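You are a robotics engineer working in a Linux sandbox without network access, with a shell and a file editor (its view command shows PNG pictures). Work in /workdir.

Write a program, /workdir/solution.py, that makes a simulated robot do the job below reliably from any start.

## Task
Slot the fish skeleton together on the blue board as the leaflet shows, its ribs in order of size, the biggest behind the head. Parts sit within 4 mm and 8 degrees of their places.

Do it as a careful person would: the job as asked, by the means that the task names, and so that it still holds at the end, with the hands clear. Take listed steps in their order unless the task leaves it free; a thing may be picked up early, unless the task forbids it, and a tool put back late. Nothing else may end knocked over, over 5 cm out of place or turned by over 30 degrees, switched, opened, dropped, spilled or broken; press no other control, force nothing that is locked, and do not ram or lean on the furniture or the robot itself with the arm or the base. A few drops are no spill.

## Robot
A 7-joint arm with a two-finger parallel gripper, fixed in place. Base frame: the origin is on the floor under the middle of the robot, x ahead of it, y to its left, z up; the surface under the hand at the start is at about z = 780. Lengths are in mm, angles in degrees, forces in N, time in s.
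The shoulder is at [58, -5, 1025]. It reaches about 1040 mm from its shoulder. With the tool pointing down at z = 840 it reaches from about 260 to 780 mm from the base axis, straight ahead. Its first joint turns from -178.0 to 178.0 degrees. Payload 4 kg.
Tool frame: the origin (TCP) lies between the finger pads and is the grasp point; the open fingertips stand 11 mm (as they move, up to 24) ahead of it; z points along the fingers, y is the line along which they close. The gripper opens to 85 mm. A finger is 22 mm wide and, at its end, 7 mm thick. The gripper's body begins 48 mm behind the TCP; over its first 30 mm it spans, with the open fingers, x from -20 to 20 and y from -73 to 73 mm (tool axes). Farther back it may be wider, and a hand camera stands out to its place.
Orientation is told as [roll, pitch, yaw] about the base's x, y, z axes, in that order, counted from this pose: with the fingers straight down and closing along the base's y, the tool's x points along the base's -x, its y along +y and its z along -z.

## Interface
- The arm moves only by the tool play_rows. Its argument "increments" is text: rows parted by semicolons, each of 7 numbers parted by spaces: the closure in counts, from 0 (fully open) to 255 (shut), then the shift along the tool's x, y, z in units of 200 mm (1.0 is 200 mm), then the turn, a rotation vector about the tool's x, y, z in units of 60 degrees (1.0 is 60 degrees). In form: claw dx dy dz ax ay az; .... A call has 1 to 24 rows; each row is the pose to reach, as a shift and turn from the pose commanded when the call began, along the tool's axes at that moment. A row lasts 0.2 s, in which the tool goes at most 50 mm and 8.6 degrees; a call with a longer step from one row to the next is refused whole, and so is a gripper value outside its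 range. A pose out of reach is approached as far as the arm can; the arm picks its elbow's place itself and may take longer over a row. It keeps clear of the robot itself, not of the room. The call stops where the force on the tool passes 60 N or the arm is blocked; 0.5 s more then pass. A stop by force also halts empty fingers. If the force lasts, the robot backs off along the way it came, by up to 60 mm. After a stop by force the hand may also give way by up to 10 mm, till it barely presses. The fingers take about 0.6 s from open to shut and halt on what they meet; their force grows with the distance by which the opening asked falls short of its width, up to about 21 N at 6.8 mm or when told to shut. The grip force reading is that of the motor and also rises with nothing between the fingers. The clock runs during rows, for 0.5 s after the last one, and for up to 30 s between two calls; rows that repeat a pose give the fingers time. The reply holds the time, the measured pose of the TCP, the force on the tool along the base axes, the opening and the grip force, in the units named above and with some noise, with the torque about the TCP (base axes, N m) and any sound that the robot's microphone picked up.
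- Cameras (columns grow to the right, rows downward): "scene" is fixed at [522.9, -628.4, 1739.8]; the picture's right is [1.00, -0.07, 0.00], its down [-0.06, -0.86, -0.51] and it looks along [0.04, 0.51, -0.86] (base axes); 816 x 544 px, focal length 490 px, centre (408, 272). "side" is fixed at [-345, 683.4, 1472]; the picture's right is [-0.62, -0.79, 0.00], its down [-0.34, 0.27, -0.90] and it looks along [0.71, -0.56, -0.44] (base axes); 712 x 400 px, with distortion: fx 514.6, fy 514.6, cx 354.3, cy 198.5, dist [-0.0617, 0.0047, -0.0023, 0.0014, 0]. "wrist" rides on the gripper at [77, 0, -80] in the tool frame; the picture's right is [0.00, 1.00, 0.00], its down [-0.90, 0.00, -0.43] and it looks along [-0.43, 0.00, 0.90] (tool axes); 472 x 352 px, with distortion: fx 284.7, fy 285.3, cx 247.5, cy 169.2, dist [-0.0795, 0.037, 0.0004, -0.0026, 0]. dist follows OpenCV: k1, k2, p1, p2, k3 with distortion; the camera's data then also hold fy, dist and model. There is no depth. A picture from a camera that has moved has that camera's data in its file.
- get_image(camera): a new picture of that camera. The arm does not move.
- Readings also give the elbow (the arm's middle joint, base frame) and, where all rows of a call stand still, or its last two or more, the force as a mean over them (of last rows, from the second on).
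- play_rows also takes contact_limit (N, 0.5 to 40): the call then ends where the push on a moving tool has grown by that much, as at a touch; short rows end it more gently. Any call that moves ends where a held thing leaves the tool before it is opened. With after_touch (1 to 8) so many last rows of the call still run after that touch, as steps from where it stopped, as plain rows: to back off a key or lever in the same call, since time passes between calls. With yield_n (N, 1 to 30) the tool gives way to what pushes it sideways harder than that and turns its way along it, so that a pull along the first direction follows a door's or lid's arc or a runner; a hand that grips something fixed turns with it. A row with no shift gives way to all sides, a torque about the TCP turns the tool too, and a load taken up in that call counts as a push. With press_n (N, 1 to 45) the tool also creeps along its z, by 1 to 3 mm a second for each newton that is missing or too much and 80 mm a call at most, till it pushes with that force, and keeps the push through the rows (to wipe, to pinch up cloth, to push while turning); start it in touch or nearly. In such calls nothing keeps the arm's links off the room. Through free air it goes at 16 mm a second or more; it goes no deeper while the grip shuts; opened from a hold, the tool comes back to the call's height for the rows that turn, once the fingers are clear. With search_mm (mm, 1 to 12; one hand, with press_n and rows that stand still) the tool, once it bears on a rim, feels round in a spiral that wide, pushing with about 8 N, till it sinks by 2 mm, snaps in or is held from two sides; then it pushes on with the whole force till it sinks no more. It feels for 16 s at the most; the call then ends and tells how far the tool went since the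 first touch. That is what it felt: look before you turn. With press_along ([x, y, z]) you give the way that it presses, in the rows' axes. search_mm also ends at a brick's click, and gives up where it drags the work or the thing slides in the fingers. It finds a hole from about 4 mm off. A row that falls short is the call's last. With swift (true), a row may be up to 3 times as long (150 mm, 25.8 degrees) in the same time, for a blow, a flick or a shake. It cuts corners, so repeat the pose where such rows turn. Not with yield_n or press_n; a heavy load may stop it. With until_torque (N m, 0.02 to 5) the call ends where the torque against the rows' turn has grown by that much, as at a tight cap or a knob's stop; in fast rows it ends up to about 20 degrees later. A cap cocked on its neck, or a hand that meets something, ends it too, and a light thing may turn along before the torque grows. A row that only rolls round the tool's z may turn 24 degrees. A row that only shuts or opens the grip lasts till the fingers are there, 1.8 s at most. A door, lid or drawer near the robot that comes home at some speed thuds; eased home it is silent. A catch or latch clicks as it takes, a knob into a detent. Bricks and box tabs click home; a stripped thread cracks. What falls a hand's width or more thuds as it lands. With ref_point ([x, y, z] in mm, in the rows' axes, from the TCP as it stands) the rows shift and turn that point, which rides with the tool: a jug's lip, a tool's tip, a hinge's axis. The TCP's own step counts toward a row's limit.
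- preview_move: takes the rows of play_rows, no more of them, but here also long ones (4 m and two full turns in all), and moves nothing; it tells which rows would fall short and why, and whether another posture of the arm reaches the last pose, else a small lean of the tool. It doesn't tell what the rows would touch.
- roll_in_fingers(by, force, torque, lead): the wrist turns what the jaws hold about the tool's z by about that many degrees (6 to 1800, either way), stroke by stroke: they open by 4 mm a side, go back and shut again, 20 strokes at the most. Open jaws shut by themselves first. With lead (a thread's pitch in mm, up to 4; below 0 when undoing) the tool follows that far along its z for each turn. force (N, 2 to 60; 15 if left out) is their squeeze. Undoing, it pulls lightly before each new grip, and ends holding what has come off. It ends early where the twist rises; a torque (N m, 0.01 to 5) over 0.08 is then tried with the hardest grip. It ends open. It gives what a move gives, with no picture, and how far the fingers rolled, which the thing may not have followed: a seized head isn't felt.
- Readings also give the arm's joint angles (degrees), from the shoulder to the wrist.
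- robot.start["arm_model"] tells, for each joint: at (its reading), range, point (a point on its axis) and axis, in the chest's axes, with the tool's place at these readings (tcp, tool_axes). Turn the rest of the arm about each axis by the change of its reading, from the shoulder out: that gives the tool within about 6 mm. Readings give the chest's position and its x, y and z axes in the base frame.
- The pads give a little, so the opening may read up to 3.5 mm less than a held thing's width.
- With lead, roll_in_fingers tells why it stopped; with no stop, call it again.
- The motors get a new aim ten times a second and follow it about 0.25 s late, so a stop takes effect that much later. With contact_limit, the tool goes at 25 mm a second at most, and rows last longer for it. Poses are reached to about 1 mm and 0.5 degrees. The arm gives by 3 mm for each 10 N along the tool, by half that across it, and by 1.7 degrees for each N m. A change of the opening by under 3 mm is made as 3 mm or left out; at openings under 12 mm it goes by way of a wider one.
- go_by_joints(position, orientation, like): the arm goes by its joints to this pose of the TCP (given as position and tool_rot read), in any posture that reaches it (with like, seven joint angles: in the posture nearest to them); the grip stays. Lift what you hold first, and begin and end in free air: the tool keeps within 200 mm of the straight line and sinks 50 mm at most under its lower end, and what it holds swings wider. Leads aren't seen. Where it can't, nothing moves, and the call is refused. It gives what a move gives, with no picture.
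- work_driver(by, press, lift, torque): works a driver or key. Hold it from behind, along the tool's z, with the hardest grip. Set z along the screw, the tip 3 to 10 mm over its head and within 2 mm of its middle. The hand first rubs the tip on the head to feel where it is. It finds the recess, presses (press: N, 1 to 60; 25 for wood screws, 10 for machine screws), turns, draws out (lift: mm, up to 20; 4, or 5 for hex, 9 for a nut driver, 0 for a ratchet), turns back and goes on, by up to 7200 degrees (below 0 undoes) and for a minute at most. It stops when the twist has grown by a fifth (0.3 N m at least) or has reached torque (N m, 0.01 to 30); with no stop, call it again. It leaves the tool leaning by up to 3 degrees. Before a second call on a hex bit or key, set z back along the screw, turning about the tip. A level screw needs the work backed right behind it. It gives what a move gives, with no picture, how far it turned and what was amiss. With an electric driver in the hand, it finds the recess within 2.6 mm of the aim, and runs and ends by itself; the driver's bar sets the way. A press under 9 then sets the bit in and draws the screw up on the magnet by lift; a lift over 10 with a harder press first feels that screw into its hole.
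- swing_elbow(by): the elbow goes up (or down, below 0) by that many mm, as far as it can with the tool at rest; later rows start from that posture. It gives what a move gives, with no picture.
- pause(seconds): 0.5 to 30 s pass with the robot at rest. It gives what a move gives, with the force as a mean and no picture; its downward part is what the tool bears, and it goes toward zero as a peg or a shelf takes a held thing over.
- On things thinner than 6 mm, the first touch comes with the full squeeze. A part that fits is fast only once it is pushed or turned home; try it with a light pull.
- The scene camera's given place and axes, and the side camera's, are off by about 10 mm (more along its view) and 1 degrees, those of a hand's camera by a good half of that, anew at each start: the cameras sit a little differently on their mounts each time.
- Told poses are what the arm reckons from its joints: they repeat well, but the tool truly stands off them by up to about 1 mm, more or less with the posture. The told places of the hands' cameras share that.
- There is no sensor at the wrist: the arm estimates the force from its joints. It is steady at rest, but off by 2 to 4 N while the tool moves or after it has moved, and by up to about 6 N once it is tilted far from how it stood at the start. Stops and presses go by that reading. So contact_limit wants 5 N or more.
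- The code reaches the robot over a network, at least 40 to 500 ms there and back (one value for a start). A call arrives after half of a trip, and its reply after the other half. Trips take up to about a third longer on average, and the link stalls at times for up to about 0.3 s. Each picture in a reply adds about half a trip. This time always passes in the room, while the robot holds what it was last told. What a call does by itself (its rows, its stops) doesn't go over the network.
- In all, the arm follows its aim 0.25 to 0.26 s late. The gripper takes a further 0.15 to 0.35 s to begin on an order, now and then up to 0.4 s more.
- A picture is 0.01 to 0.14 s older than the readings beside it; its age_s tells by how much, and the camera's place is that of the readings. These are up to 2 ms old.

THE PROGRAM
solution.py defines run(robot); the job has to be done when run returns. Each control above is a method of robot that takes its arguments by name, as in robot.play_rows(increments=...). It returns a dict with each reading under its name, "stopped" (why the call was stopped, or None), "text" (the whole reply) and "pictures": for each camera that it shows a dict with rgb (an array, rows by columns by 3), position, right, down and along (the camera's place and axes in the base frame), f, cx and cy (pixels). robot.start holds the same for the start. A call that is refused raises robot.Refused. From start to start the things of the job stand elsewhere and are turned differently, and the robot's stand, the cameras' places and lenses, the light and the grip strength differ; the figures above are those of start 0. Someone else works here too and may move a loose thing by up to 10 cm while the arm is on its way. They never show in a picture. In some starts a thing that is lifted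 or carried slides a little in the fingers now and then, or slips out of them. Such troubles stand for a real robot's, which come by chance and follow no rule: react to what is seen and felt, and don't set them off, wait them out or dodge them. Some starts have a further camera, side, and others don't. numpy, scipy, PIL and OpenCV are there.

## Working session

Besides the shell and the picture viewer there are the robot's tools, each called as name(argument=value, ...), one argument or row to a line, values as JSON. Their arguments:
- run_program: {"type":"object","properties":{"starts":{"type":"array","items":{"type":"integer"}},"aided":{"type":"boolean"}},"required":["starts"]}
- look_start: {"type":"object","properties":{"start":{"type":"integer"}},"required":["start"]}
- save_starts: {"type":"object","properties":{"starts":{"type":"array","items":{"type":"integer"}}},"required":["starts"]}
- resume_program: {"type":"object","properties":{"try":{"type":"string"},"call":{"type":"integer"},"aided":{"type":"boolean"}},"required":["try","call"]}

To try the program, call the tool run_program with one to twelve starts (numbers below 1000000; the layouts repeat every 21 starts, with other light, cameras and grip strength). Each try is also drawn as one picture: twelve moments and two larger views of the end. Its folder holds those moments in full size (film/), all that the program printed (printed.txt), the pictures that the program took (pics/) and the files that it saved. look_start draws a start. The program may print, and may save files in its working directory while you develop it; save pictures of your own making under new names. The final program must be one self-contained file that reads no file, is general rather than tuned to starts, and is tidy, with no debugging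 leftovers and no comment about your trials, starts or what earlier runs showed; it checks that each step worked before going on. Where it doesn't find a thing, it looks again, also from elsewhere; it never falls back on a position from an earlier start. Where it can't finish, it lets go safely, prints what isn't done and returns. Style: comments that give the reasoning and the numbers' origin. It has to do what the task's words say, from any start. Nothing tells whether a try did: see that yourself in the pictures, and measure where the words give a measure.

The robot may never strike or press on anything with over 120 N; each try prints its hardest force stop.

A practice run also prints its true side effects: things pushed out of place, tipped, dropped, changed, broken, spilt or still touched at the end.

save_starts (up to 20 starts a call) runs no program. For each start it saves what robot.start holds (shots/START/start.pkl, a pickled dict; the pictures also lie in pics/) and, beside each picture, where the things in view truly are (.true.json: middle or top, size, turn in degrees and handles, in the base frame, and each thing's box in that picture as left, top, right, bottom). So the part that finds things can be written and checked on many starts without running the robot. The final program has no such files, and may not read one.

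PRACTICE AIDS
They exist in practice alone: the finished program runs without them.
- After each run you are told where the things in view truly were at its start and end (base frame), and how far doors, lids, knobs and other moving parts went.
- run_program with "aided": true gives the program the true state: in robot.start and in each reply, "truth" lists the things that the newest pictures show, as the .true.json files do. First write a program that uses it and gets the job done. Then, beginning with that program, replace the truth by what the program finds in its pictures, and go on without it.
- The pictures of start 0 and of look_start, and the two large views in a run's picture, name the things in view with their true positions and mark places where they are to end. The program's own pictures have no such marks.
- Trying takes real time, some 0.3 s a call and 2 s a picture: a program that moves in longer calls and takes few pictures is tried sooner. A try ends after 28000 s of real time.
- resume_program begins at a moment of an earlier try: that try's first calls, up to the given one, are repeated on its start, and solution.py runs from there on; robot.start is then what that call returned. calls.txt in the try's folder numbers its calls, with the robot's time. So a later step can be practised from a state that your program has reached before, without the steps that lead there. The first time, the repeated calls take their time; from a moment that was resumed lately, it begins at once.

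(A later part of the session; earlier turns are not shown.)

```bash
cd /workdir && cat src/50_find.py
```

```text
# ---------------------------------------------------------------- finding things

class Part:
    """A plywood part. `seat` is its pose on `base`.

    Without a base it is in the hand, and `seat` is its pose there, or it is lost, and `seat` is
    where it was last known to be.
    """

    def __init__(self, name, plate, base, seat):
        self.name, self.plate, self.base, self.seat = name, plate, None, seat
        self.put(base, seat)

    def put(self, base, seat):
        if self.base is not None:
            self.base.parts.remove(self)
        self.base, self.seat = base, seat
        if base is not None:
            base.parts.append(self)

    @property
    def place(self):
        return self.seat if self.base is None else self.base.place @ self.seat

    @property
    def middle(self):
        return apply(self.place, self.plate.middle)


class Base:
    """The board, the strip, a block or the table, with the parts that stand in it or lie on it."""

    def __init__(self, name, plate, slots=()):
        self.name, self.plate, self.slots = name, plate, slots
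        self.place, self.parts = np.eye(4), []

    def bodies(self, place=None):
        place = self.place if place is None else place
        return [(self.plate, place)] + [(part.plate, place @ part.seat) for part in self.parts]


def standing(x, y, yaw):
    return flat(x, y, -SLOT_DEPTH, yaw)


def new_block(count):
    """A block with its prop and seaweed. Its slots are those of the ribs, then the prop's."""
    slots = [standing(38 * (k - (count - 1) / 2), -32, 90) for k in range(count)] + [standing(-45, 50, 90)]
    block = Base("block of %d ribs" % count, block_plate(count), slots)
    Part("prop", PROP, block, slots[-1])
    Part("seaweed", WEED, block, standing(40, 50, 0))
    return block


def new_strip():
    strip = Base("strip", STRIP, [standing(x, 0, 0) for x in range(-160, 161, 80)])
    Part("backbone", SPINE, strip, standing(0, 0, 0))
    return strip


CELL = 5.0      # mm, of the map on which the table and the bases are searched
MAP_X, MAP_Y = np.arange(-300, 1100, CELL), np.arange(-1000, 1000, CELL)


def colour_map(views, height):
    """A function that gives, for each cell at that height, the share of views with some colours."""
    ground = np.stack(np.meshgrid(MAP_X, MAP_Y, [height], indexing="ij"), -1).reshape(-1, 3)
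    seen = np.array([view.colours_at(ground) for view in views]).reshape(-1, len(MAP_X), len(MAP_Y))
    looks = np.maximum((seen != OTHER).sum(0), 1)
    return lambda *colours: (np.isin(seen, colours).sum(0) / looks).astype(np.float32)


def table_plate(views):
    """As much of the table as the views show: the hull of the largest grey patch."""
    grey = (colour_map(views, TABLE_Z)(TABLE) > 0.6).astype(np.uint8)
    patches = cv2.findContours(cv2.morphologyEx(grey, cv2.MORPH_OPEN, np.ones((7, 7))),
                               cv2.RETR_EXTERNAL, cv2.CHAIN_APPROX_SIMPLE)[0]
    j, i = cv2.convexHull(max(patches, key=cv2.contourArea))[:, 0].T
    return Plate([np.c_[MAP_X[i], MAP_Y[j]]], 2, TABLE, TABLE, flat(z=TABLE_Z - 1))


def rough_places(views, base, count):
    """Where a patch of the base's size and colour lies on the table, the likeliest first."""
    share = colour_map(views, BASE_Z)
    own = share(base.plate.face)
    inner = own + 0.7 * share(*{part.plate.face for part in base.parts} - {base.plate.face}, -1)
    inner += 0.7 * share(ORANGE) * (base.plate is not STRIP) * (base.plate.face == WOOD) - share(TABLE)
    outer = share(TABLE) - own
    half = base.plate.high[:2]
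    size = int(length(half) / CELL) + 5
    offsets = np.stack(np.meshgrid(*[np.arange(-size, size + 1) * CELL] * 2, [0], indexing="ij"), -1)[:, :, 0]
    best, best_yaw = np.full(own.shape, -np.inf), np.zeros(own.shape)
    for yaw in np.arange(0, 180, 2.5):
        beyond = (np.abs(apply(flat(yaw=-yaw), offsets)[..., :2]) - half).max(2)
        patch, border = (beyond < 0).astype(np.float32), ((beyond > 3) & (beyond < 18)).astype(np.float32)
        score = (cv2.filter2D(inner, -1, patch / patch.sum(), borderType=cv2.BORDER_CONSTANT)
                 + cv2.filter2D(outer, -1, 0.5 * border / border.sum(), borderType=cv2.BORDER_CONSTANT))
        best_yaw[score > best], best = yaw, np.maximum(best, score)
    places = []
    while len(places) < count and best.max() > 0.7:     # a clear view of the base scores 1.3 to 1.5
        i, j = np.unravel_index(best.argmax(), best.shape)
        places.append(flat(MAP_X[i], MAP_Y[j], BASE_Z, best_yaw[i, j]))
        best[np.hypot(*np.meshgrid(MAP_X - MAP_X[i], MAP_Y - MAP_Y[j], indexing="ij")) < 120] = -np.inf
    return places


def slot_centres(view, board):
    """The board's slots as dark spots in its blue: (point on the board, pixel) for each in sight."""
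    blue = (view.colours == BLUE).astype(np.uint8)
    if blue.sum() < 500:
        return []
    level = view.rgb[..., 2].astype(np.float32)
    top = ((blue > 0) & (level > 0.68 * np.median(level[blue > 0]))).astype(np.uint8)
    count, labels, stats, centres = cv2.connectedComponentsWithStats(1 - top)
    holes = np.array([centres[k] for k in range(1, count) if 25 < stats[k, cv2.CC_STAT_AREA] < 3000
                      and view.within(stats[k, :2], 1) and view.within(stats[k, :2] + stats[k, 2:4], 1)])
    pairs = []
    if len(holes):
        eye, rays = view.camera[:3, 3], view.rays(holes)
        on_board = apply(inverse(board), eye + rays * ((BASE_Z - eye[2]) / rays[:, 2:]))
        for slot in BOARD_SLOTS:
            away = length(on_board - slot)
            if away.min() < 40:     # the slots are 98 mm apart or more
                pairs.append((slot, holes[away.argmin()]))
    return pairs


def calibrate(views, board):
    """The wrist camera's true place on its mount and the board's pose, from views of the board.

    Turning the hand tells the two apart. Returns them and the share of the edges that fit.
    """
    # The mount is off by about 6 mm and 0.6 degrees; the table's height is good to 0.5 mm.
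    doubt = np.array([8, 8, 8, 1, 1, 1, 50, 50, 0.3, 20])

    def unpack(v):
        return pose(v[:3], v[3:6]), board @ flat(*v[6:10])

    pairs = [(view, slot, pixel) for view in views for slot, pixel in slot_centres(view, board)]
    if len(pairs) < 1.5 * len(views):
        return np.eye(4), board, 0.0

    def slot_misses(v):
        mount, place = unpack(v)
        return np.r_[np.ravel([view.project(apply(place, slot), view.told @ mount) - pixel
                               for view, slot, pixel in pairs]), 0.5 * v / doubt]

    values = least_squares(slot_misses, np.zeros(10), loss="soft_l1").x
    # Each told pose has its own error, of about 0.3 mm and 0.05 degrees.
    values = np.r_[values, np.zeros(6 * len(views))]
    doubt = np.r_[doubt, np.tile([0.3, 0.3, 0.3, 0.05, 0.05, 0.05], len(views))]

    def cameras(v):
        return [view.told @ unpack(v)[0] @ pose(e[:3], e[3:]) for view, e in zip(views, v[10:].reshape(-1, 6))]

    for window in (2.0, 1.2):
        place = unpack(values)[1]
        for view, camera in zip(views, cameras(values)):
            view.camera = camera
        edges = Edges(views, [(BOARD, place)], reach=window)
        found, weight = edges.peaks()

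        def edge_misses(v):
            return edges.moved(unpack(v)[1] @ inverse(place), cameras(v)) - found

        values = least_squares(lambda v: np.r_[edge_misses(v) * np.sqrt(weight), 0.5 * v / doubt],
                               values, loss="soft_l1", f_scale=0.5, max_nfev=10).x
    fits = (np.abs(edge_misses(values)) < 0.7) & (weight > 0)
    counts = [np.bincount(edges.view_of, weights, len(views)) for weights in (fits, None)]
    return *unpack(values), np.min(counts[0] / np.maximum(counts[1], 1))


def rib_costs(views, block):
    """For each slot of a block and each rib size: how many pixels would speak against it."""
    corners = [(x, y, z) for x in (-90, 90) for y in (-62, -2) for z in (0, 130)]
    seen, fixed, depths, colours = [], [], [], []
    for view in views:
        pixels = view.pixels_around(apply(block.place, corners), 2)
        eye, rays = view.camera[:3, 3], view.rays(pixels)
        seen.append(view.colours[pixels[:, 1], pixels[:, 0]])
        fixed.append(cast(block.bodies() + view.hand, eye, rays))
        drawn = [[cast([(rib, block.place @ seat)], eye, rays) for rib in RIBS] for seat in block.slots[:-1]]
        depths.append(np.array([[d[0] for d in row] for row in drawn]))
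        colours.append(np.array([[d[2] for d in row] for row in drawn]))
    seen, depths, colours = np.concatenate(seen), np.concatenate(depths, 2), np.concatenate(colours, 2)
    fixed_depth, _, fixed_colour = (np.concatenate(part) for part in zip(*fixed))
    counts = (seen != OTHER) & (fixed_colour != OTHER)
    slots, pixels = np.arange(len(block.slots) - 1), np.arange(len(seen))

    def against(sizes):
        depth = np.vstack([fixed_depth, depths[slots, sizes]])
        drawn = np.vstack([fixed_colour, colours[slots, sizes]])[depth.argmin(0), pixels]
        return np.sum(counts & (drawn != seen))

    # Ribs hide each other, so each slot is tried in turn with the best guess for the others.
    sizes, costs = np.full(len(slots), len(RIBS) - 1), np.zeros((len(slots), len(RIBS)))
    for slot in np.tile(slots, 3):
        costs[slot] = [against(np.where(slots == slot, size, sizes)) for size in range(len(RIBS))]
        sizes[slot] = costs[slot].argmin()
    return costs - costs.min(1, keepdims=True)



class Clues:
    """What a view tells about a part of some colour whose place isn't known.

    A pixel counts 1 where it shows that colour and no known body accounts for it, and -1 where
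    it shows another colour. Every second pixel is enough.
    """

    def __init__(self, view, bodies, colour):
        self.view = view
        seen = view.colours[::2, ::2]
        pixels = 2 * np.indices(seen.shape).reshape(2, -1).T[:, ::-1]
        self.depth, which, drawn = (each.reshape(seen.shape) for each in cast(
            bodies + view.hand, view.camera[:3, 3], view.rays(pixels)))

        def near(mask):
            return cv2.dilate(mask.astype(np.uint8), np.ones((3, 3))) > 0

        # Bare wood may be the part's rim, and the colour of a known part may hide it.
        value = np.select([(seen == OTHER) | near(drawn == OTHER), (seen == colour) & ~near(drawn == colour),
                           (seen == WOOD) & ~near(drawn == WOOD), seen == colour], [0, 1, 0.5, 0.2], -1)
        on_base = np.isin(which, [k for k, (plate, _) in enumerate(bodies) if plate.thick > PLY])
        on_wood = on_base & (seen == WOOD) & (drawn == WOOD)
        if colour == WOOD and on_wood.any():
            # A prop on a block shows only by being paler: by 0.05 in this measure.
            red = cv2.GaussianBlur(view.tint[..., 0] - 0.7 * view.tint[..., 1], (0, 0), 1.5)[::2, ::2]
            value[on_wood] = np.clip((np.median(red[on_wood]) - red[on_wood]) / 0.025 - 1, -1, 1)
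        self.sharp, self.soft = (cv2.GaussianBlur(value, (0, 0), px) for px in (0.7, 2.5))

    def at(self, points, soft=False):
        """The clues at points of the base frame; 0 where they are out of sight."""
        camera = self.view.camera
        pixels = self.view.project(points)
        seen = self.view.within(pixels, 1)
        column, row = np.moveaxis(np.round(pixels * seen[..., None] / 2).astype(int), -1, 0)
        seen &= (points - camera[:3, 3]) @ camera[:3, 2] < self.depth[row, column] + 3
        return (self.soft if soft else self.sharp)[row, column] * seen


def likely_spots(clues, aim, table):
    """The middles of the lumps of space over the table on which the views agree, largest first."""
    space = np.moveaxis(np.mgrid[-300:301:6, -300:301:6, 3:180:6], 0, -1) + [aim[0], aim[1], TABLE_Z]
    over_table = table.inside(space[:, :, 0].reshape(-1, 3)).reshape(space.shape[:2] + (1,))
    votes = np.array([each.at(space) for each in clues])
    lumps, _ = label((votes.sum(0) > 1.4) & (votes.min(0) > -0.5) & over_table, np.ones((3, 3, 3)))
    sizes = np.bincount(lumps.ravel())[1:]
    return [space[lumps == k + 1].mean(0) for k in np.argsort(-sizes)[:3] if sizes[k] >= 10]


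def likely_places(clues, plate, spot, guess):
    """Poses near a spot in which the plate covers the clues and nothing around it does.

    Many random turns are tried, and the best of them are improved by ever smaller random steps.
    """
    spacing = np.sqrt(np.prod((plate.high - plate.low)[:2]) / 200)
    points, outside = plate.grid(spacing, 2 * spacing)
    inner, ring = outside == 0, (outside > 0.25 * spacing) & (outside < 1.3 * spacing)
    points, inner = points[inner | ring] - plate.middle, inner[inner | ring]

    def scores(turns, middles, soft):
        at = points @ turns.transpose(0, 2, 1) + middles[:, None]
        total = -np.maximum(TABLE_Z - at[:, inner, 2].min(1), 0) / 10
        for each in clues:
            way = middles - each.view.camera[:3, 3]
            facing = np.abs((way * turns[:, :, 1]).sum(1)) / length(way)
            value = each.at(at, soft)
            total += (0.3 + 0.7 * facing) * (value[:, inner].mean(1) + 0.4)
            total -= facing * (0.4 + 0.7 * np.maximum(value[:, ~inner], 0).mean(1))
        return total

    random = np.random.default_rng(0)
    turns = Rotation.from_quat(random.normal(size=(1500, 4))).as_matrix()
    best = np.argsort(-scores(turns, np.tile(spot, (len(turns), 1)), True))[:24]
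    turns = np.vstack([turns[best], [guess[:3, :3]]])
    middles = np.vstack([np.tile(spot, (len(best), 1)), apply(guess, plate.middle)])
    each = np.arange(len(turns))
    for size in np.geomspace(1, 0.06, 16):
        steps = random.normal(size=(len(turns), 18, 6)) * size * [6, 6, 6, 0.2, 0.2, 0.2]
        steps[:, :2] = 0
        steps[:, 1, 4] = np.pi      # end for end, which a rib's outline hardly shows
        new_turns = np.repeat(turns, 18, 0) @ Rotation.from_rotvec(steps[..., 3:].reshape(-1, 3)).as_matrix()
        new_middles = (middles[:, None] + steps[..., :3]).reshape(-1, 3)
        score = scores(new_turns, new_middles, size > 0.45)
        best = 18 * each + score.reshape(-1, 18).argmax(1)
        turns, middles = new_turns[best], new_middles[best]
    places = []
    for k in np.argsort(-score[best]):
        place = pose(middles[k] - turns[k] @ plate.middle, Rotation.from_matrix(turns[k]).as_rotvec(degrees=True))
        if len(places) < 4 and all(max(offset(plate, place, other)) > 6 for other in places):
            places.append(place)
    return places


def offset(plate, place, other):
    """By how many mm and degrees two poses of a part differ; but for the backbone, both faces are alike."""
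    flips = (0,) if plate is SPINE else (0, 180)
    return (length(apply(place, plate.middle) - apply(other, plate.middle)),
            min(length(turn_of(inverse(place) @ other @ flat(yaw=flip))) for flip in flips))
```

```bash
cd /workdir && cat src/55_scene.py
```

```text
# ---------------------------------------------------------------- what is where

GOOD_FIT = 0.5      # true poses fit with 0.63 and more, false ones with 0.36 and less


class Scene:
    """Knows where the bases and the parts are, and looks with the wrist camera to keep it so."""

    def __init__(self, robot, arm):
        self.robot, self.arm = robot, arm
        self.mount, self.held = np.eye(4), None
        self.board, self.table = Base("board", BOARD), Base("table", None)
        self.strip, self.blocks = new_strip(), [new_block(5), new_block(4)]
        self.bases = [self.board, self.strip, *self.blocks]
        self.parts = [part for base in self.bases for part in base.parts]

    @property
    def lost(self):
        return [part for part in self.parts if part.base is None and part is not self.held]

    def standing_parts(self, but=None):
        return [part for part in self.parts if part.base is not None and part is not but]

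    def bodies(self, but=()):
        return [(thing.plate, thing.place) for thing in self.bases + self.standing_parts() if thing not in but]

    def final_seats(self, part):
        """Where the leaflet puts the part on the board, and how deep it slides in there."""
        spine = flat(z=FORK_Z - SLOT_DEPTH - NOTCH_Z)
        if part.plate is SPINE:
            return [spine], PROP.high[1] - FORK_Z + 24      # its belly hangs 24 mm under the notches' tops
        if part.plate in RIBS:
            half = part.plate.high[1] / 2
            seats, depth = [spine @ flat(RIB_X[RIBS.index(part.plate)], 0, SPINE_Z - half, 90)], half + BAR
        else:
            slots, yaw = (BOARD_SLOTS[:2], 90) if part.plate is PROP else (BOARD_SLOTS[2:], 0)
            seats, depth = [standing(x, y, yaw) for x, y, _ in slots], SLOT_DEPTH
        return [seat @ flat(yaw=flip) for seat in seats for flip in (0, 180)], depth

    def is_placed(self, part):
        return part.base is self.board and any(np.allclose(part.seat, seat) for seat in self.final_seats(part)[0])

    # Moving over the things and taking pictures

    def top(self):
        """The height of the highest part; before they are known, that of the tallest rib in its block."""
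        return max([BASE_Z - SLOT_DEPTH + RIBS[0].high[1]]
                   + [apply(part.place, part.plate.border)[:, 2].max() for part in self.standing_parts()])

    def lowest(self, tools, opening=0):
        """The lowest height that the hand, or what it holds, has in any of the poses."""
        points = [plate.border for plate, _ in hand_bodies(None, opening)]
        if self.held is not None:
            points.append(apply(self.held.seat, self.held.plate.border))
        return min(apply(tool, np.vstack(points))[:, 2].min() for tool in tools)

    def go(self, goal, opening=None, stay_up=False):
        """Rises till all is 20 mm below, crosses over and comes down to the goal."""
        arm = self.arm
        height = floor = self.top() + 20
        for _ in range(3):
            ends = [not_below(end, height) for end in (arm.aim, goal)]
            height += max(floor - self.lowest([arm.within_reach(ends[0])] + arm.rows_to(*ends, 80)), 0)
        ends = [not_below(end, height) for end in (arm.aim, goal)]
        arm.move(*ends, *([] if stay_up else [goal]), opening=opening)

    def snap(self):
        view = View(self.robot.get_image(camera="wrist")["pictures"]["wrist"], self.mount)
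        view.hand = hand_bodies(self.arm.tool, self.arm.width)[:4]
        if self.held is not None:
            view.hand.append((self.held.plate, self.arm.tool @ self.held.seat))
        return view

    def viewpoint(self, target, distance, turn=0.0, lean=0.0, slant=0.0):
        """A pose over all things that looks at the target.

        The hand is turned from the arm's direction, leans along that, and slants the camera's way.
        """
        arm = self.arm
        heading = arm.azimuth(target) + turn
        leaning = arm.outward_lean(target, lean) + apply(flat(yaw=heading), (0, slant, 0))
        for further in range(0, 500, 10):
            tool = arm.looking_at(target, distance + further, heading, leaning)
            if self.lowest([tool], arm.width) > self.top() + 6:
                break
        return tool

    def look(self, *where, **how):
        self.go(self.viewpoint(*where, **how))
        return self.snap()

    def look_around(self, target, distance):
        """Pictures of the target from both sides, from behind, from above and from the front."""
        views = []
        for turn, lean, slant in ((-100, 0, 20), (0, 0, 0), (0, 25, 0), (0, 58, 0), (100, 0, 20)):
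            for share in (1, 0):
                tool = self.viewpoint(target, distance, turn, lean * (1 + share) / 2, slant * share)
                if np.isfinite(self.arm.strain(tool)):
                    self.go(tool)
                    views.append(self.snap())
                    break
        return views

    def facing(self, base):
        """The hand's turn at which the base's length runs across the picture."""
        return wrap(2 * (yaw_of(base.place) + 90 - self.arm.azimuth(base.place[:3, 3]))) / 2

    def whole_view(self, base, turn=0.0):
        """A picture of all of the base, slanting so that the faces of its parts show."""
        distance, lean = (400, 48) if base is self.strip else (350, 0) if base is self.board else (280, 0)
        return self.look(base.place[:3, 3] + [0, 0, 30], distance, self.facing(base) + turn, lean)

    # The bases

    def track(self, base, view, doubt, place, others, axes=(0, 1, 5), bare=False):
        """The base's pose in a view, given one that is good to `doubt` mm, and how well it fits."""
        bodies = base.bodies(place)
        # Props and seaweeds lean in the board's slots, and from close by that would mislead.
        loose = [PROP, WEED, SPINE, *RIBS] if bare else [PROP, WEED] if base is self.board else []
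        others = others + [body for body in bodies if body[0] in loose]
        bodies = [body for body in bodies if body[0] not in loose]
        reach = 1.5 + doubt * view.focal[0] / max(view.camera[2, 3] - BASE_Z, 100)
        doubts = [doubt if axis < 3 else np.degrees(doubt / base.plate.high[0]) / 2 for axis in axes]
        motion, quality = fit([view], bodies, others, place, axes, doubts, reach)
        return motion @ place, quality

    def follow(self, base, view, doubt=10, bare=False):
        """Corrects the base's pose from a view; tells whether it lies about where it lay."""
        # Looking along the board or the strip, the camera doesn't see how far along them it is.
        lengthwise = base not in self.blocks and abs(base.place[:3, 0] @ view.camera[:3, 0]) < 0.5
        place, quality = self.track(base, view, doubt, base.place, self.bodies([base, *base.parts]),
                                    (1, 5) if lengthwise else (0, 1, 5), bare)
        note("follow", base.name, (inverse(base.place) @ place)[:2, 3], wrap(yaw_of(place) - yaw_of(base.place)), quality)
        if quality >= GOOD_FIT:
            base.place = place
        return quality >= GOOD_FIT

    def find_again(self, base):
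        """Looks at the base, and for it from further up and from either side if it has been moved."""
        old, views = base.place, []
        for side in (None, 0, 20, -20):
            if side is not None:
                views.append(self.look(apply(flat(yaw=side), old[:3, 3]), 500, lean=20))
                rough = min(rough_places(views, base, 3), key=lambda m: length(m[:2, 3] - old[:2, 3]), default=old)
                if length(rough[:2, 3] - old[:2, 3]) > 180:
                    continue
                base.place = rough @ flat(yaw=180 * (abs(wrap(yaw_of(rough) - yaw_of(old))) > 90))
            view = self.whole_view(base)
            # Its parts may have fallen out, so its own edges are tried as well.
            if self.follow(base, view, 14) or self.follow(base, view, 14, bare=True):
                return view
            base.place = old
        raise Trouble("the %s isn't to be seen" % base.name)

    def survey(self):
        """Sweeps the table until all four bases have been seen; returns the blocks' rough places."""
        views = []
        for azimuth in (0, 36, -36, -72, 72):
            views.append(self.look(apply(flat(*self.arm.shoulder[:2], yaw=azimuth), (580, 0, BASE_Z)), 500, lean=20))
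            if len(views) >= 3:
                boards = rough_places(views, self.board, 1)
                strips = rough_places(views, self.strip, 1)
                blocks = rough_places(views, self.blocks[0], 2)
                if len(boards + strips + blocks) == 4:
                    self.board.place, self.strip.place = boards[0], strips[0]
                    self.table.plate = table_plate(views)
                    return blocks
        raise Trouble("the board, the strip and two blocks weren't all found")

    def calibrate(self):
        facing = self.facing(self.board)
        views = [self.look(apply(self.board.place, (x, 0, 0)), distance, facing + turn, lean)
                 for x, distance, turn, lean in ((-140, 260, -120, 0), (140, 260, -120, 0), (140, 250, 0, 0),
                                                 (0, 340, 0, 22), (-140, 250, 0, 0), (-140, 260, 120, 0),
                                                 (140, 260, 120, 0))]
        mount, place, quality = calibrate(views, self.board.place)
        note("calibrated", mount[:3, 3], turn_of(mount), place[:3, 3], yaw_of(place), quality)
        if quality < 0.6:
            raise Trouble("the board's edges didn't fit in all views")
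        self.mount, self.board.place = mount, place

    def identify(self, candidates, place, view):
        """Which of the candidates lies at a rough place, and which way round."""
        tries = [(*self.track(base, view, 14, place @ flat(yaw=flip), []), base)
                 for base in candidates for flip in (0, 180)]
        note("identify", [(t[2].name, round(t[1], 2)) for t in tries])
        place, quality, base = max(tries, key=lambda t: t[1])
        if quality < 0.55:      # the wrong block, or the wrong way round, fits with up to 0.53
            raise Trouble("the %s didn't fit where it was seen" % base.name)
        base.place = place
        return base

    def read_ribs(self, places):
        """Tells the blocks apart and finds which rib stands in which slot."""
        left, costs, seats = list(self.blocks), [], []
        for place in places:
            view = self.look(place[:3, 3] + [0, 0, 30], 300, lean=12)
            block = self.identify(left, place, view)
            left.remove(block)
            row = apply(block.place, (0, -32, 50))
            views = [view] + [self.look(row, 270, self.facing(block) + turn) for turn in (-45, 45)]
            place, quality = self.track(block, views[-1], 2, block.place, [])
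            note("block again", quality)
            if quality < 0.4:
                raise Trouble("the %s was moved while its ribs were measured" % block.name)
            block.place = place
            costs.append(rib_costs(views, block))
            seats += [(block, seat) for seat in block.slots[:-1]]
        costs = np.vstack(costs)
        note('rib margins', np.sort(costs, 1)[:, 1])
        for size, slot in zip(*linear_sum_assignment(costs.T)):
            self.parts.append(Part("rib %d" % (size + 1), RIBS[size], *seats[slot]))

    def explore(self):
        """Finds everything, and puts the parts into the leaflet's order."""
        places = self.survey()
        self.calibrate()
        self.identify([self.strip], self.strip.place, self.whole_view(self.strip))
        self.read_ribs(places)
        # The board is the same both ways round; take the way in which the backbone lies ready.
        if abs(wrap(yaw_of(self.board.place) - yaw_of(self.strip.place))) > 90:
            self.board.place = self.board.place @ flat(yaw=180)
        self.parts.sort(key=lambda part: ([PROP, WEED, SPINE, *RIBS].index(part.plate),
                                          apply(inverse(self.board.place), part.middle)[0]))

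    # The parts

    def refine(self, part, place, views, reach, doubt=(3, 3, 3, 4, 4, 4)):
        """The part's pose near the given one as the views' edges have it, and how well it fits."""
        motion, quality = fit(views, [(part.plate, place)], self.bodies([part]), place @ pose(part.plate.middle),
                              (0, 2, 1, 3, 4, 5), doubt, reach)
        return motion @ place, quality

    def is_seen(self, part, views):
        """Whether the views show the part where it is thought to be."""
        place, quality = self.refine(part, part.place, views, 2, (1.5, 1, 1, 2, 2, 1.5))
        away, turned = offset(part.plate, place, part.place)
        note("seen", part.name, away, turned, quality)
        return quality >= GOOD_FIT and away < 2.5 and turned < 4

    def inspect(self, base, parts):
        """Looks at the base from several sides till the parts are seen in it; any that isn't is lost."""
        # From the tail's side first, where the newest rib stands in front.
        side = np.sign(wrap(yaw_of(base.place) - self.arm.azimuth(base.place[:3, 3]) - self.facing(base)))
        parts, views = list(parts), []
        for turn in (0, 25, -25) if base is self.strip else (45, -45, 80):
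            view = self.whole_view(base, side * turn)
            views = views + [view] if self.follow(base, view) else [self.find_again(base)]
            parts = [part for part in parts if not self.is_seen(part, views)]
            if not parts:
                break
        for part in parts:
            part.put(None, part.place)

    def review(self):
        """Makes sure of everything again, after something has gone wrong."""
        for part in list(self.table.parts):
            part.put(None, part.place)
        for base in self.bases:
            if base.parts:
                self.inspect(base, base.parts)
            else:
                self.find_again(base)
        self.seek()

    def settle(self, part, place):
        """Notes a part that has been found: in its seat if it is well within the job's 4 mm and 8 degrees."""
        for seat in self.final_seats(part)[0]:
            away, turned = offset(part.plate, place, self.board.place @ seat)
            if away < 3.2 and turned < 6.5:
                return part.put(self.board, seat)
        part.put(self.table, place)

    def seek(self):
        """Looks for the lost parts: where they were last, then all over the table."""
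        aims = [(part.middle, 320) for part in self.lost]
        wide = [(apply(flat(*self.arm.shoulder[:2], yaw=azimuth), (580, 0, TABLE_Z)), 480) for azimuth in range(-70, 71, 35)]
        aims += sorted(wide, key=lambda aim: length(aim[0] - aims[0][0])) if aims else []
        tried = []
        while self.lost and aims and len(tried) < 12:
            aim, distance = aims.pop(0)
            if all(length(aim - old) > 25 for old in tried):
                tried.append(aim)
                aims[:0] = [(spot, 320) for spot in self.pick_out(self.look_around(aim, distance), aim, distance < 400)]

    def pick_out(self, views, aim, close):
        """Settles the lost parts that the views show well; returns spots that need a closer look."""
        spots = []
        for colour in {part.plate.face for part in self.lost} if len(views) > 1 else ():
            clues = [Clues(view, self.bodies(), colour) for view in views]
            for spot in likely_spots(clues, aim, self.table.plate):
                alike = [part for part in self.lost if part.plate.face == colour]
                if alike and close and length(spot[:2] - aim[:2]) < 130:
                    tries = [(*self.refine(part, place, views, 3), part) for part in alike
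                             for place in likely_places(clues, part.plate, spot, part.place)]
                    place, quality, part = max(tries, key=lambda t: t[1])
                    note("FOUND" if quality >= GOOD_FIT else "not found", part.name, spot, apply(place, part.plate.middle), place[:3, 2], place[:3, 1], [t[1] for t in tries])
                    if quality >= GOOD_FIT:
                        self.settle(part, place)
                        return self.pick_out(views, aim, close)
                if alike:
                    spots.append(spot)
        return spots
```

```bash
cd /workdir && cat src/58_plan.py
```

```text
# ---------------------------------------------------------------- choosing grips

BACK = 36.0     # the fingers come in and leave along their length over this distance
ROOM = 3.0      # the least gap between the hand and other things
UP = np.array([0.0, 0.0, 1.0])


class Grip:
    """A way to hold a part: the tool's pose in the part's frame and the width between the pads.

    `pivot` is the pads' middle for a grip by the faces, and None for one by the edges.
    """

    def __init__(self, tool, width, cost, pivot=None):
        self.tool, self.width, self.cost, self.pivot = tool, width, cost, pivot
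        self.by_faces = pivot is not None
        self.opening = width + 10


@lru_cache(maxsize=None)
def face_grips(plate):
    """Grips by the faces: at the top with any lean, and for a fallen part all round its rim."""
    height = plate.high[1]
    # The pads' middle on the part, and how far the fingertips go beyond it: they stay over the
    # backbone's bar on a rib, and in the middle of that bar on the backbone.
    x, z, beyond = {SPINE: (RIB_X[3] + 13.5, SPINE_Z, 16), PROP: (0, 74, 15), WEED: (0, 60, 12)}.get(
        plate, (0, height - 10, min(10, height / 2 - 26.5)))
    holds = [((x, 0, z), along, beyond, abs(along) / (3 if plate is SPINE else 6)) for along in range(-50, 51, 2)]
    for along in range(60, 301, 30):
        way = apply(pose(turn=(0, along, 0)), UP)
        point = (x, 0, z) if plate is SPINE else plate.border[np.argmax(plate.border @ way)] * [1, 0, 1] - 8 * way
        holds.append((point, along, 12, 12))
    return [Grip(pose(point, (0, along, 0)) @ flat(yaw=flip) @ DOWN @ pose((0, 0, beyond - TIP)), PLY, cost, point)
            for point, along, beyond, cost in holds for flip in (0, 180)]


def fingertips(lean, opening):
    """The tool's pose, leaning about y, whose fingertips stand on the origin with most of their overlap there."""
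    turned = pose(turn=(0, lean, 0)) @ DOWN
    corner = apply(turned, (PAD * np.sign(lean), 0, tip_at(opening)))
    slope = np.tan(np.radians(abs(lean)))
    # The middle of a finger's cross-section 4 mm over its lowest corner.
    middle = np.sign(lean) * (4 * slope - min(4 / slope, 2 * PAD * np.cos(np.arctan(slope)))) / 2 if lean else 0
    return pose(-corner - [middle, 0, 0]) @ turned


@lru_cache(maxsize=None)
def edge_grips(plate):
    """Grips by the edges, for a part that lies on a face, with the fingertips 0.8 mm over its bed.

    Those that lean towards the part's top let the hand stand it up by leaning the other way.
    """
    if plate is SPINE:
        holds = [((x, 0, SPINE_Z), 2 * BAR, 0, abs(x + 12) / 20) for x in RIB_X[2:5] + 13.5]
    else:
        # Where the two edges are parallel, or nearly so.
        heights = {PROP: (68, 12), WEED: (46, 10)}.get(plate, plate.high[1] * np.array([0.5, 0.62, 0.38]))
        holds = [((0, 0, z), 2 * plate.border[np.abs(plate.border[:, 2] - z) < 5, 0].max(), 90, 2.0 * (k > 0))
                 for k, z in enumerate(heights)]
    grips = []
    for point, width, yaw, cost in holds:
        for side in (1, -1):
            # The frame in which the part lies flat with that side up; the fingers close along y.
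            bed = pose(point, (-90 * side, 0, 0)) @ flat(z=0.8 - PLY / 2, yaw=yaw)
            grips += [Grip(bed @ fingertips(lean, width) @ flat(yaw=flip), width, cost + abs(lean) / 20)
                      for lean in (0, 25, -25, 42, -42, 52, -52) for flip in (0, 180)]
    return grips


class Obstacles:
    """The table, the bases and some parts, for telling how near other bodies come to them."""

    def __init__(self, parts, bases=()):
        self.bases = bases
        points = [np.zeros((0, 3))] + [apply(thing.place, thing.plate.border) for thing in [*parts, *bases]]
        for part in parts:
            inner, outside = part.plate.grid(7)
            points.append(apply(part.place, inner[outside == 0]))
        self.points = np.vstack(points)

    def gap(self, bodies, enough=8.0):
        """The least distance to any of the bodies, if it is under `enough`."""
        def nearest(plate, place, points):
            points = apply(inverse(place @ plate.frame), points)
            near = ((points > plate.low - enough) & (points < plate.high + enough)).all(1)
            return plate.distance(points[near]).min() if near.any() else enough

        for plate, place in bodies:
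            border = apply(place, plate.border)
            near = ((self.points > border.min(0) - enough) & (self.points < border.max(0) + enough)).all(1)
            enough = min(enough, nearest(plate, place, self.points[near]))
            low = border[border[:, 2] < BASE_Z + enough]
            if len(low) and self.bases:
                enough = min(enough, low[:, 2].min() - TABLE_Z, *(nearest(b.plate, b.place, low) for b in self.bases))
        return enough

    def room(self, tools, opening):
        """The hand's least gap in the poses. The pads may come within 0.4 mm, as they must at a table."""
        room = 8.0
        for tool in tools:
            hand = hand_bodies(tool, opening)
            room = self.gap(hand[2:], min(room, self.gap(hand[:2], room) + ROOM - 0.4))
            if room < ROOM:
                break
        return room

    def cover(self, plate, place):
        """Whether something is right over a part, so that it can't be lifted."""
        back = inverse(place @ plate.frame)
        points, up = apply(back, self.points), back[:3, 2]
        if abs(up[2]) < 0.2:
            return False
        height = points[:, 2] / up[2]
        return plate.inside((points - height[:, None] * up)[height > 6 + 5 / abs(up[2])]).sum() > 3


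def way_in(tool):
    """Poses of the hand as it comes down from above and then in along its fingers, last first."""
    return ([tool @ pose((0, 0, -back)) for back in np.linspace(0, BACK, 4)]
            + [raised(tool @ pose((0, 0, -BACK)), height) for height in (25, 55, 90, 130)])


def way_up(tool):
    return [raised(tool, height) for height in (0, 15, 35, 60, 90, 130)]


class Planner:
    """Chooses how to take a part and where to bring it, given the scene as it is now.

    A part goes to its seat if one grip can do that; else to a spare slot, where it can be taken
    anew from above; else to a free spot of the table, turned so that it can be stood up.
    Costs count in degrees of lean, roughly.
    """

    SPARE, TABLE_SPOT = 30.0, 60.0

    def __init__(self, scene, part, due, random=None):
        self.scene, self.arm, self.part, self.due = scene, scene.arm, part, due
        self.random = random        # shuffles the costs, so that what has failed isn't just repeated
        others = scene.standing_parts(but=part)
        self.obstacles = Obstacles(others, scene.bases)
        self.in_the_way = Obstacles([other for other in others if not scene.is_placed(other)
                                     or other.plate is part.plate])

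    def jitter(self):
        return 0.0 if self.random is None else self.random.uniform(0, 4)

    def seats(self):
        """Where the part may go: (cost, base, seat, how deep it slides in)."""
        scene, part = self.scene, self.part
        seats, depth = scene.final_seats(part)
        options = [(length(apply(scene.board.place, seat[:3, 3]) - part.middle) / 100, scene.board, seat, depth)
                   for seat in seats if self.due]
        if part.base in scene.bases:
            return options
        if part.plate is SPINE:
            # With its other face up it can only be brought in the wrong way round, to be turned then.
            return options + [(self.SPARE, scene.board, flat(yaw=180) @ seats[0], depth)] * self.due
        for base in scene.blocks + [scene.strip]:
            for slot in base.slots:
                top = base.place @ slot @ pose((0, 0, part.plate.high[1])) @ DOWN
                far = max(self.arm.overreach(raised(top, SLOT_DEPTH)), 0)
                options += [(self.SPARE + far / 3, base, slot @ flat(yaw=flip), SLOT_DEPTH) for flip in (0, 180)]
        return options

    def target(self, grip, held, limit=np.inf):
        """The cheapest seat for the part when the tool has the pose `held` on it, or None."""
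        options = []
        for cost, base, seat, depth in self.seats():
            tool = base.place @ seat @ held
            cost += max(self.arm.strain(tool), self.arm.strain(raised(tool, depth + 14))) / 100
            # A camera that hangs low under a leaning hand sees little of where the part goes.
            cost += max(-tool[2, 0], 0) * 10 * grip.by_faces + self.jitter()
            if cost < limit and (tool[2, 2] < -0.55 or self.part.plate is SPINE):
                options.append((cost, base, seat, depth))
        best = None
        for cost, base, seat, depth in sorted(options, key=lambda option: option[0]):
            place = base.place @ seat
            if cost < limit and self.in_the_way.gap([(self.part.plate, m) for m in way_up(place)[:3]]) > 2:
                room = min(self.obstacles.room(way_in(place @ held), self.release(grip)),
                           self.obstacles.room(way_up(place @ held), grip.width))
                if room >= ROOM and cost + 6 - min(room, 6) < limit:
                    limit = cost + 6 - min(room, 6)
                    best = limit, base, seat, depth
        return best

    @staticmethod
    def release(grip):
        """The opening that lets go: a rib's neighbour leaves the fingers no more than 13.5 mm."""
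        return 13.5 if grip.by_faces else grip.opening

    def cross_lean(self, grip):
        """The least lean across the part with which the arm gets to a grip: (degrees, tool's pose)."""
        for across in sorted(np.arange(-16, 16.1, 0.5), key=abs) if grip.by_faces else [0]:
            tool = self.part.place @ turned_about(grip.pivot if across else UP, (across, 0, 0)) @ grip.tool
            if max(self.arm.strain(tool), self.arm.strain(raised(tool, SLOT_DEPTH))) < np.inf:
                return across, tool
        return None, None

    def pick(self):
        """The best grip: (grip, lean across the part, opening on the way in), or None."""
        part, options = self.part, []
        loose = part.base is self.scene.table
        if loose and self.obstacles.cover(part.plate, part.place):
            return None
        for grip in face_grips(part.plate) + edge_grips(part.plate) * loose:
            across, tool = self.cross_lean(grip)
            if across is not None and tool[2, 2] < -0.5:
                # Beyond a slot's play of 2.6 degrees the part jams and tilts its base as it is
                # lifted. The empty strip doesn't mind, but a block tips its ribs out.
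                jam = max(abs(across) - 2.5, 0) * (3 if part.base in self.scene.blocks else 0.5)
                cost = grip.cost + abs(across) + jam + self.arm.strain(tool) / 100 + 10 * (not grip.by_faces)
                options.append((cost + 4 * (1 + tool[2, 2]) + self.jitter(), grip, across, tool))
        best, limit = None, np.inf
        for cost, grip, across, tool in sorted(options, key=lambda option: option[0]):
            if cost >= limit:
                break
            opening = grip.opening + 30 * np.tan(np.radians(abs(across)))
            room = self.obstacles.room(way_in(tool), opening + 3 * loose)
            if room >= ROOM:
                room = min(room, self.obstacles.room([tool] + way_up(self.swung(grip, across, tool))[1:], grip.width))
            if room >= ROOM:
                cost += 2 * max(6 - room, 0)
                target = self.target(grip, grip.tool, limit - cost)
                cost += target[0] if target else self.TABLE_SPOT if loose else np.inf
                if cost < limit:
                    best, limit = (grip, across, opening), cost
                    why = cost, room, target and target[1].name
        if best:
            note("grip", part.name, "faces" if best[0].by_faces else "edges", best[0].tool[:3, 2], best[0].tool[:3, 0], best[1], why)
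        return best

    def swung(self, grip, across, tool):
        """Where the tool should go as the part leaves its slot: taken aslant, it swings about its foot."""
        if not across:
            return tool
        foot = apply(self.part.place, turned_about(grip.pivot, (across, 0, 0))[:3, 3])
        return flat(*0.7 * (self.part.place[:3, 3] - foot)[:2]) @ tool

    def free_spot(self, grip, held):
        """The tool's pose that lays the held part flat on free table, ready to be stood up."""
        scene, plate = self.scene, self.part.plate
        # The face that the hand is on comes up.
        side = 1 if held[1, 2] < 0 else -1
        lying = pose(turn=(90 * side, 0, 0)) @ pose(-plate.middle)
        tilt = turned_about((0, 0, 0), heading_and_lean(lying @ held)[1] * -0.5 * grip.by_faces) @ lying
        again = [g for g in edge_grips(plate) if g.cost < 2.2 and (lying @ g.tool)[2, 2] < 0 and (
            g.cost < 0.1 if plate is SPINE else g.tool[2, 2] < -0.6 and (lying @ g.tool)[2, 0] > 0)][0]
        spots = np.mgrid[-300:800:25, -800:800:25, TABLE_Z:TABLE_Z + 1].reshape(3, -1).T
        spots = spots[length(spots[:, :2] - self.arm.shoulder[:2]) < 700]
        outline = apply(lying, plate.border[::8])
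        for spot in sorted(spots[scene.table.plate.inside(spots)], key=lambda p: length(p - self.arm.tool[:3, 3])):
            if self.obstacles.gap([(BEDDING, flat(*spot))], 4) < 4:
                continue
            for yaw in sorted(range(0, 360, 30), key=lambda _: self.jitter()):
                at = flat(*spot, yaw)
                tool = at @ flat(z=-apply(tilt, plate.border)[:, 2].min()) @ tilt @ held
                later = at @ flat(z=PLY / 2) @ lying @ again.tool
                if (self.arm.strain(tool) < 150 and self.arm.strain(later) < 130
                        and scene.table.plate.inside(apply(at, outline * [1.4, 1.4, 1])).all()
                        and self.obstacles.gap([(plate, raised(at @ lying, 25))], 21) > 20
                        and self.obstacles.gap([(plate, raised(at @ lying, 12))], 9) > 8.9
                        and self.obstacles.room(way_in(raised(tool, 3)), grip.opening) > 4
                        and self.obstacles.room(way_in(raised(later, 3)), again.opening) > 4):
                    return tool
        raise Trouble("there is no free spot on the table for the %s" % self.part.name)

    def lies_free(self, place):
        """Whether the part could be taken by its edges, once it has sunk flat under this pose."""
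        plate = self.part.plate
        middle, normal = apply(place, plate.middle), place[:3, 1] * np.sign(place[2, 1])
        on_base = any(base.plate.inside(apply(inverse(base.place), [middle]))[0] for base in self.scene.bases)
        level = turned_about(middle, -heading_and_lean(pose(turn=np.degrees(np.cross(UP, normal))) @ DOWN)[1]) @ place
        for _ in range(3):
            normal = level[:3, 1] * np.sign(level[2, 1])
            level = turned_about(middle, np.degrees(np.cross(normal, UP))) @ level
        level = raised(level, (BASE_Z if on_base else TABLE_Z) + PLY / 2 - middle[2])
        if self.obstacles.cover(plate, level) or self.obstacles.gap([(plate, raised(level, 6))], 6) < 5.5:
            return False
        tools = [(grip, level @ grip.tool) for grip in edge_grips(plate) if grip.cost < 0.1]
        return any(tool[2, 2] < -0.9 and self.arm.strain(raised(tool, SLOT_DEPTH)) < np.inf
                   and self.obstacles.room(way_in(raised(tool, 4)), grip.opening + 14) > 6 for grip, tool in tools)

    def drag(self):
        """How to slide a part that can't be taken into the open: (pose of the shut fingers on it, shift)."""
        plate, place = self.part.plate, self.part.place
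        inner, outside = plate.grid(12)
        inner = inner[outside == 0]
        touches = []
        for point in inner[np.argsort(length(inner - plate.middle))][:12]:
            on_top = apply(place, point) + UP * PLY / 2 / max(abs(place[2, 1]), 0.4)
            for lean in (0, 25, -25, 45, -45, 58, -58):
                for yaw in range(0, 360, 30):
                    tool = flat(*on_top, yaw) @ fingertips(lean, 0)
                    cost = length(point - plate.middle) / 3 + abs(lean) / 5 + self.arm.strain(tool) / 100
                    if cost < np.inf:
                        touches.append((cost + self.jitter(), tool))
        touches = (tool for _, tool in sorted(touches, key=lambda touch: touch[0])
                   if self.obstacles.room(way_in(tool), 0) > 4)
        # Where the part gets free, sliding in each direction for as long as nothing is in its way.
        start, shifts = self.obstacles.gap([(plate, raised(place, 4))], 2), []
        for yaw in range(0, 360, 20):
            for distance in range(15, 241, 15):
                shift = flat(*apply(flat(yaw=yaw), (distance, 0, 0)))
                if (self.obstacles.gap([(plate, raised(shift @ place, 4))], 2) < min(start, 2) * 0.7
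                        or not self.scene.table.plate.inside(apply(shift @ place, plate.border)).all()):
                    break
                if self.lies_free(shift @ place):
                    shifts.append((distance + 10 * self.jitter(), shift[:3, 3] * (1 + 10 / distance)))
                    break
        for tool in islice(touches, 25):
            for _, shift in sorted(shifts, key=lambda each: each[0]):
                way = [pose(shift * share) @ tool for share in np.linspace(0, 1, 8)]
                if self.arm.strain(way[-1]) < np.inf and self.obstacles.room(way + way_in(way[-1]), 0) >= ROOM:
                    note("drag", self.part.name, tool[:3, 3], tool[:3, 2], shift, len(shifts))
                    return tool, shift
        note("no drag", len(shifts))
        return None


BEDDING = Plate([box(0, 0, 70, 70)], 20, OTHER, OTHER, flat(z=15))     # the least that a lying part needs
```

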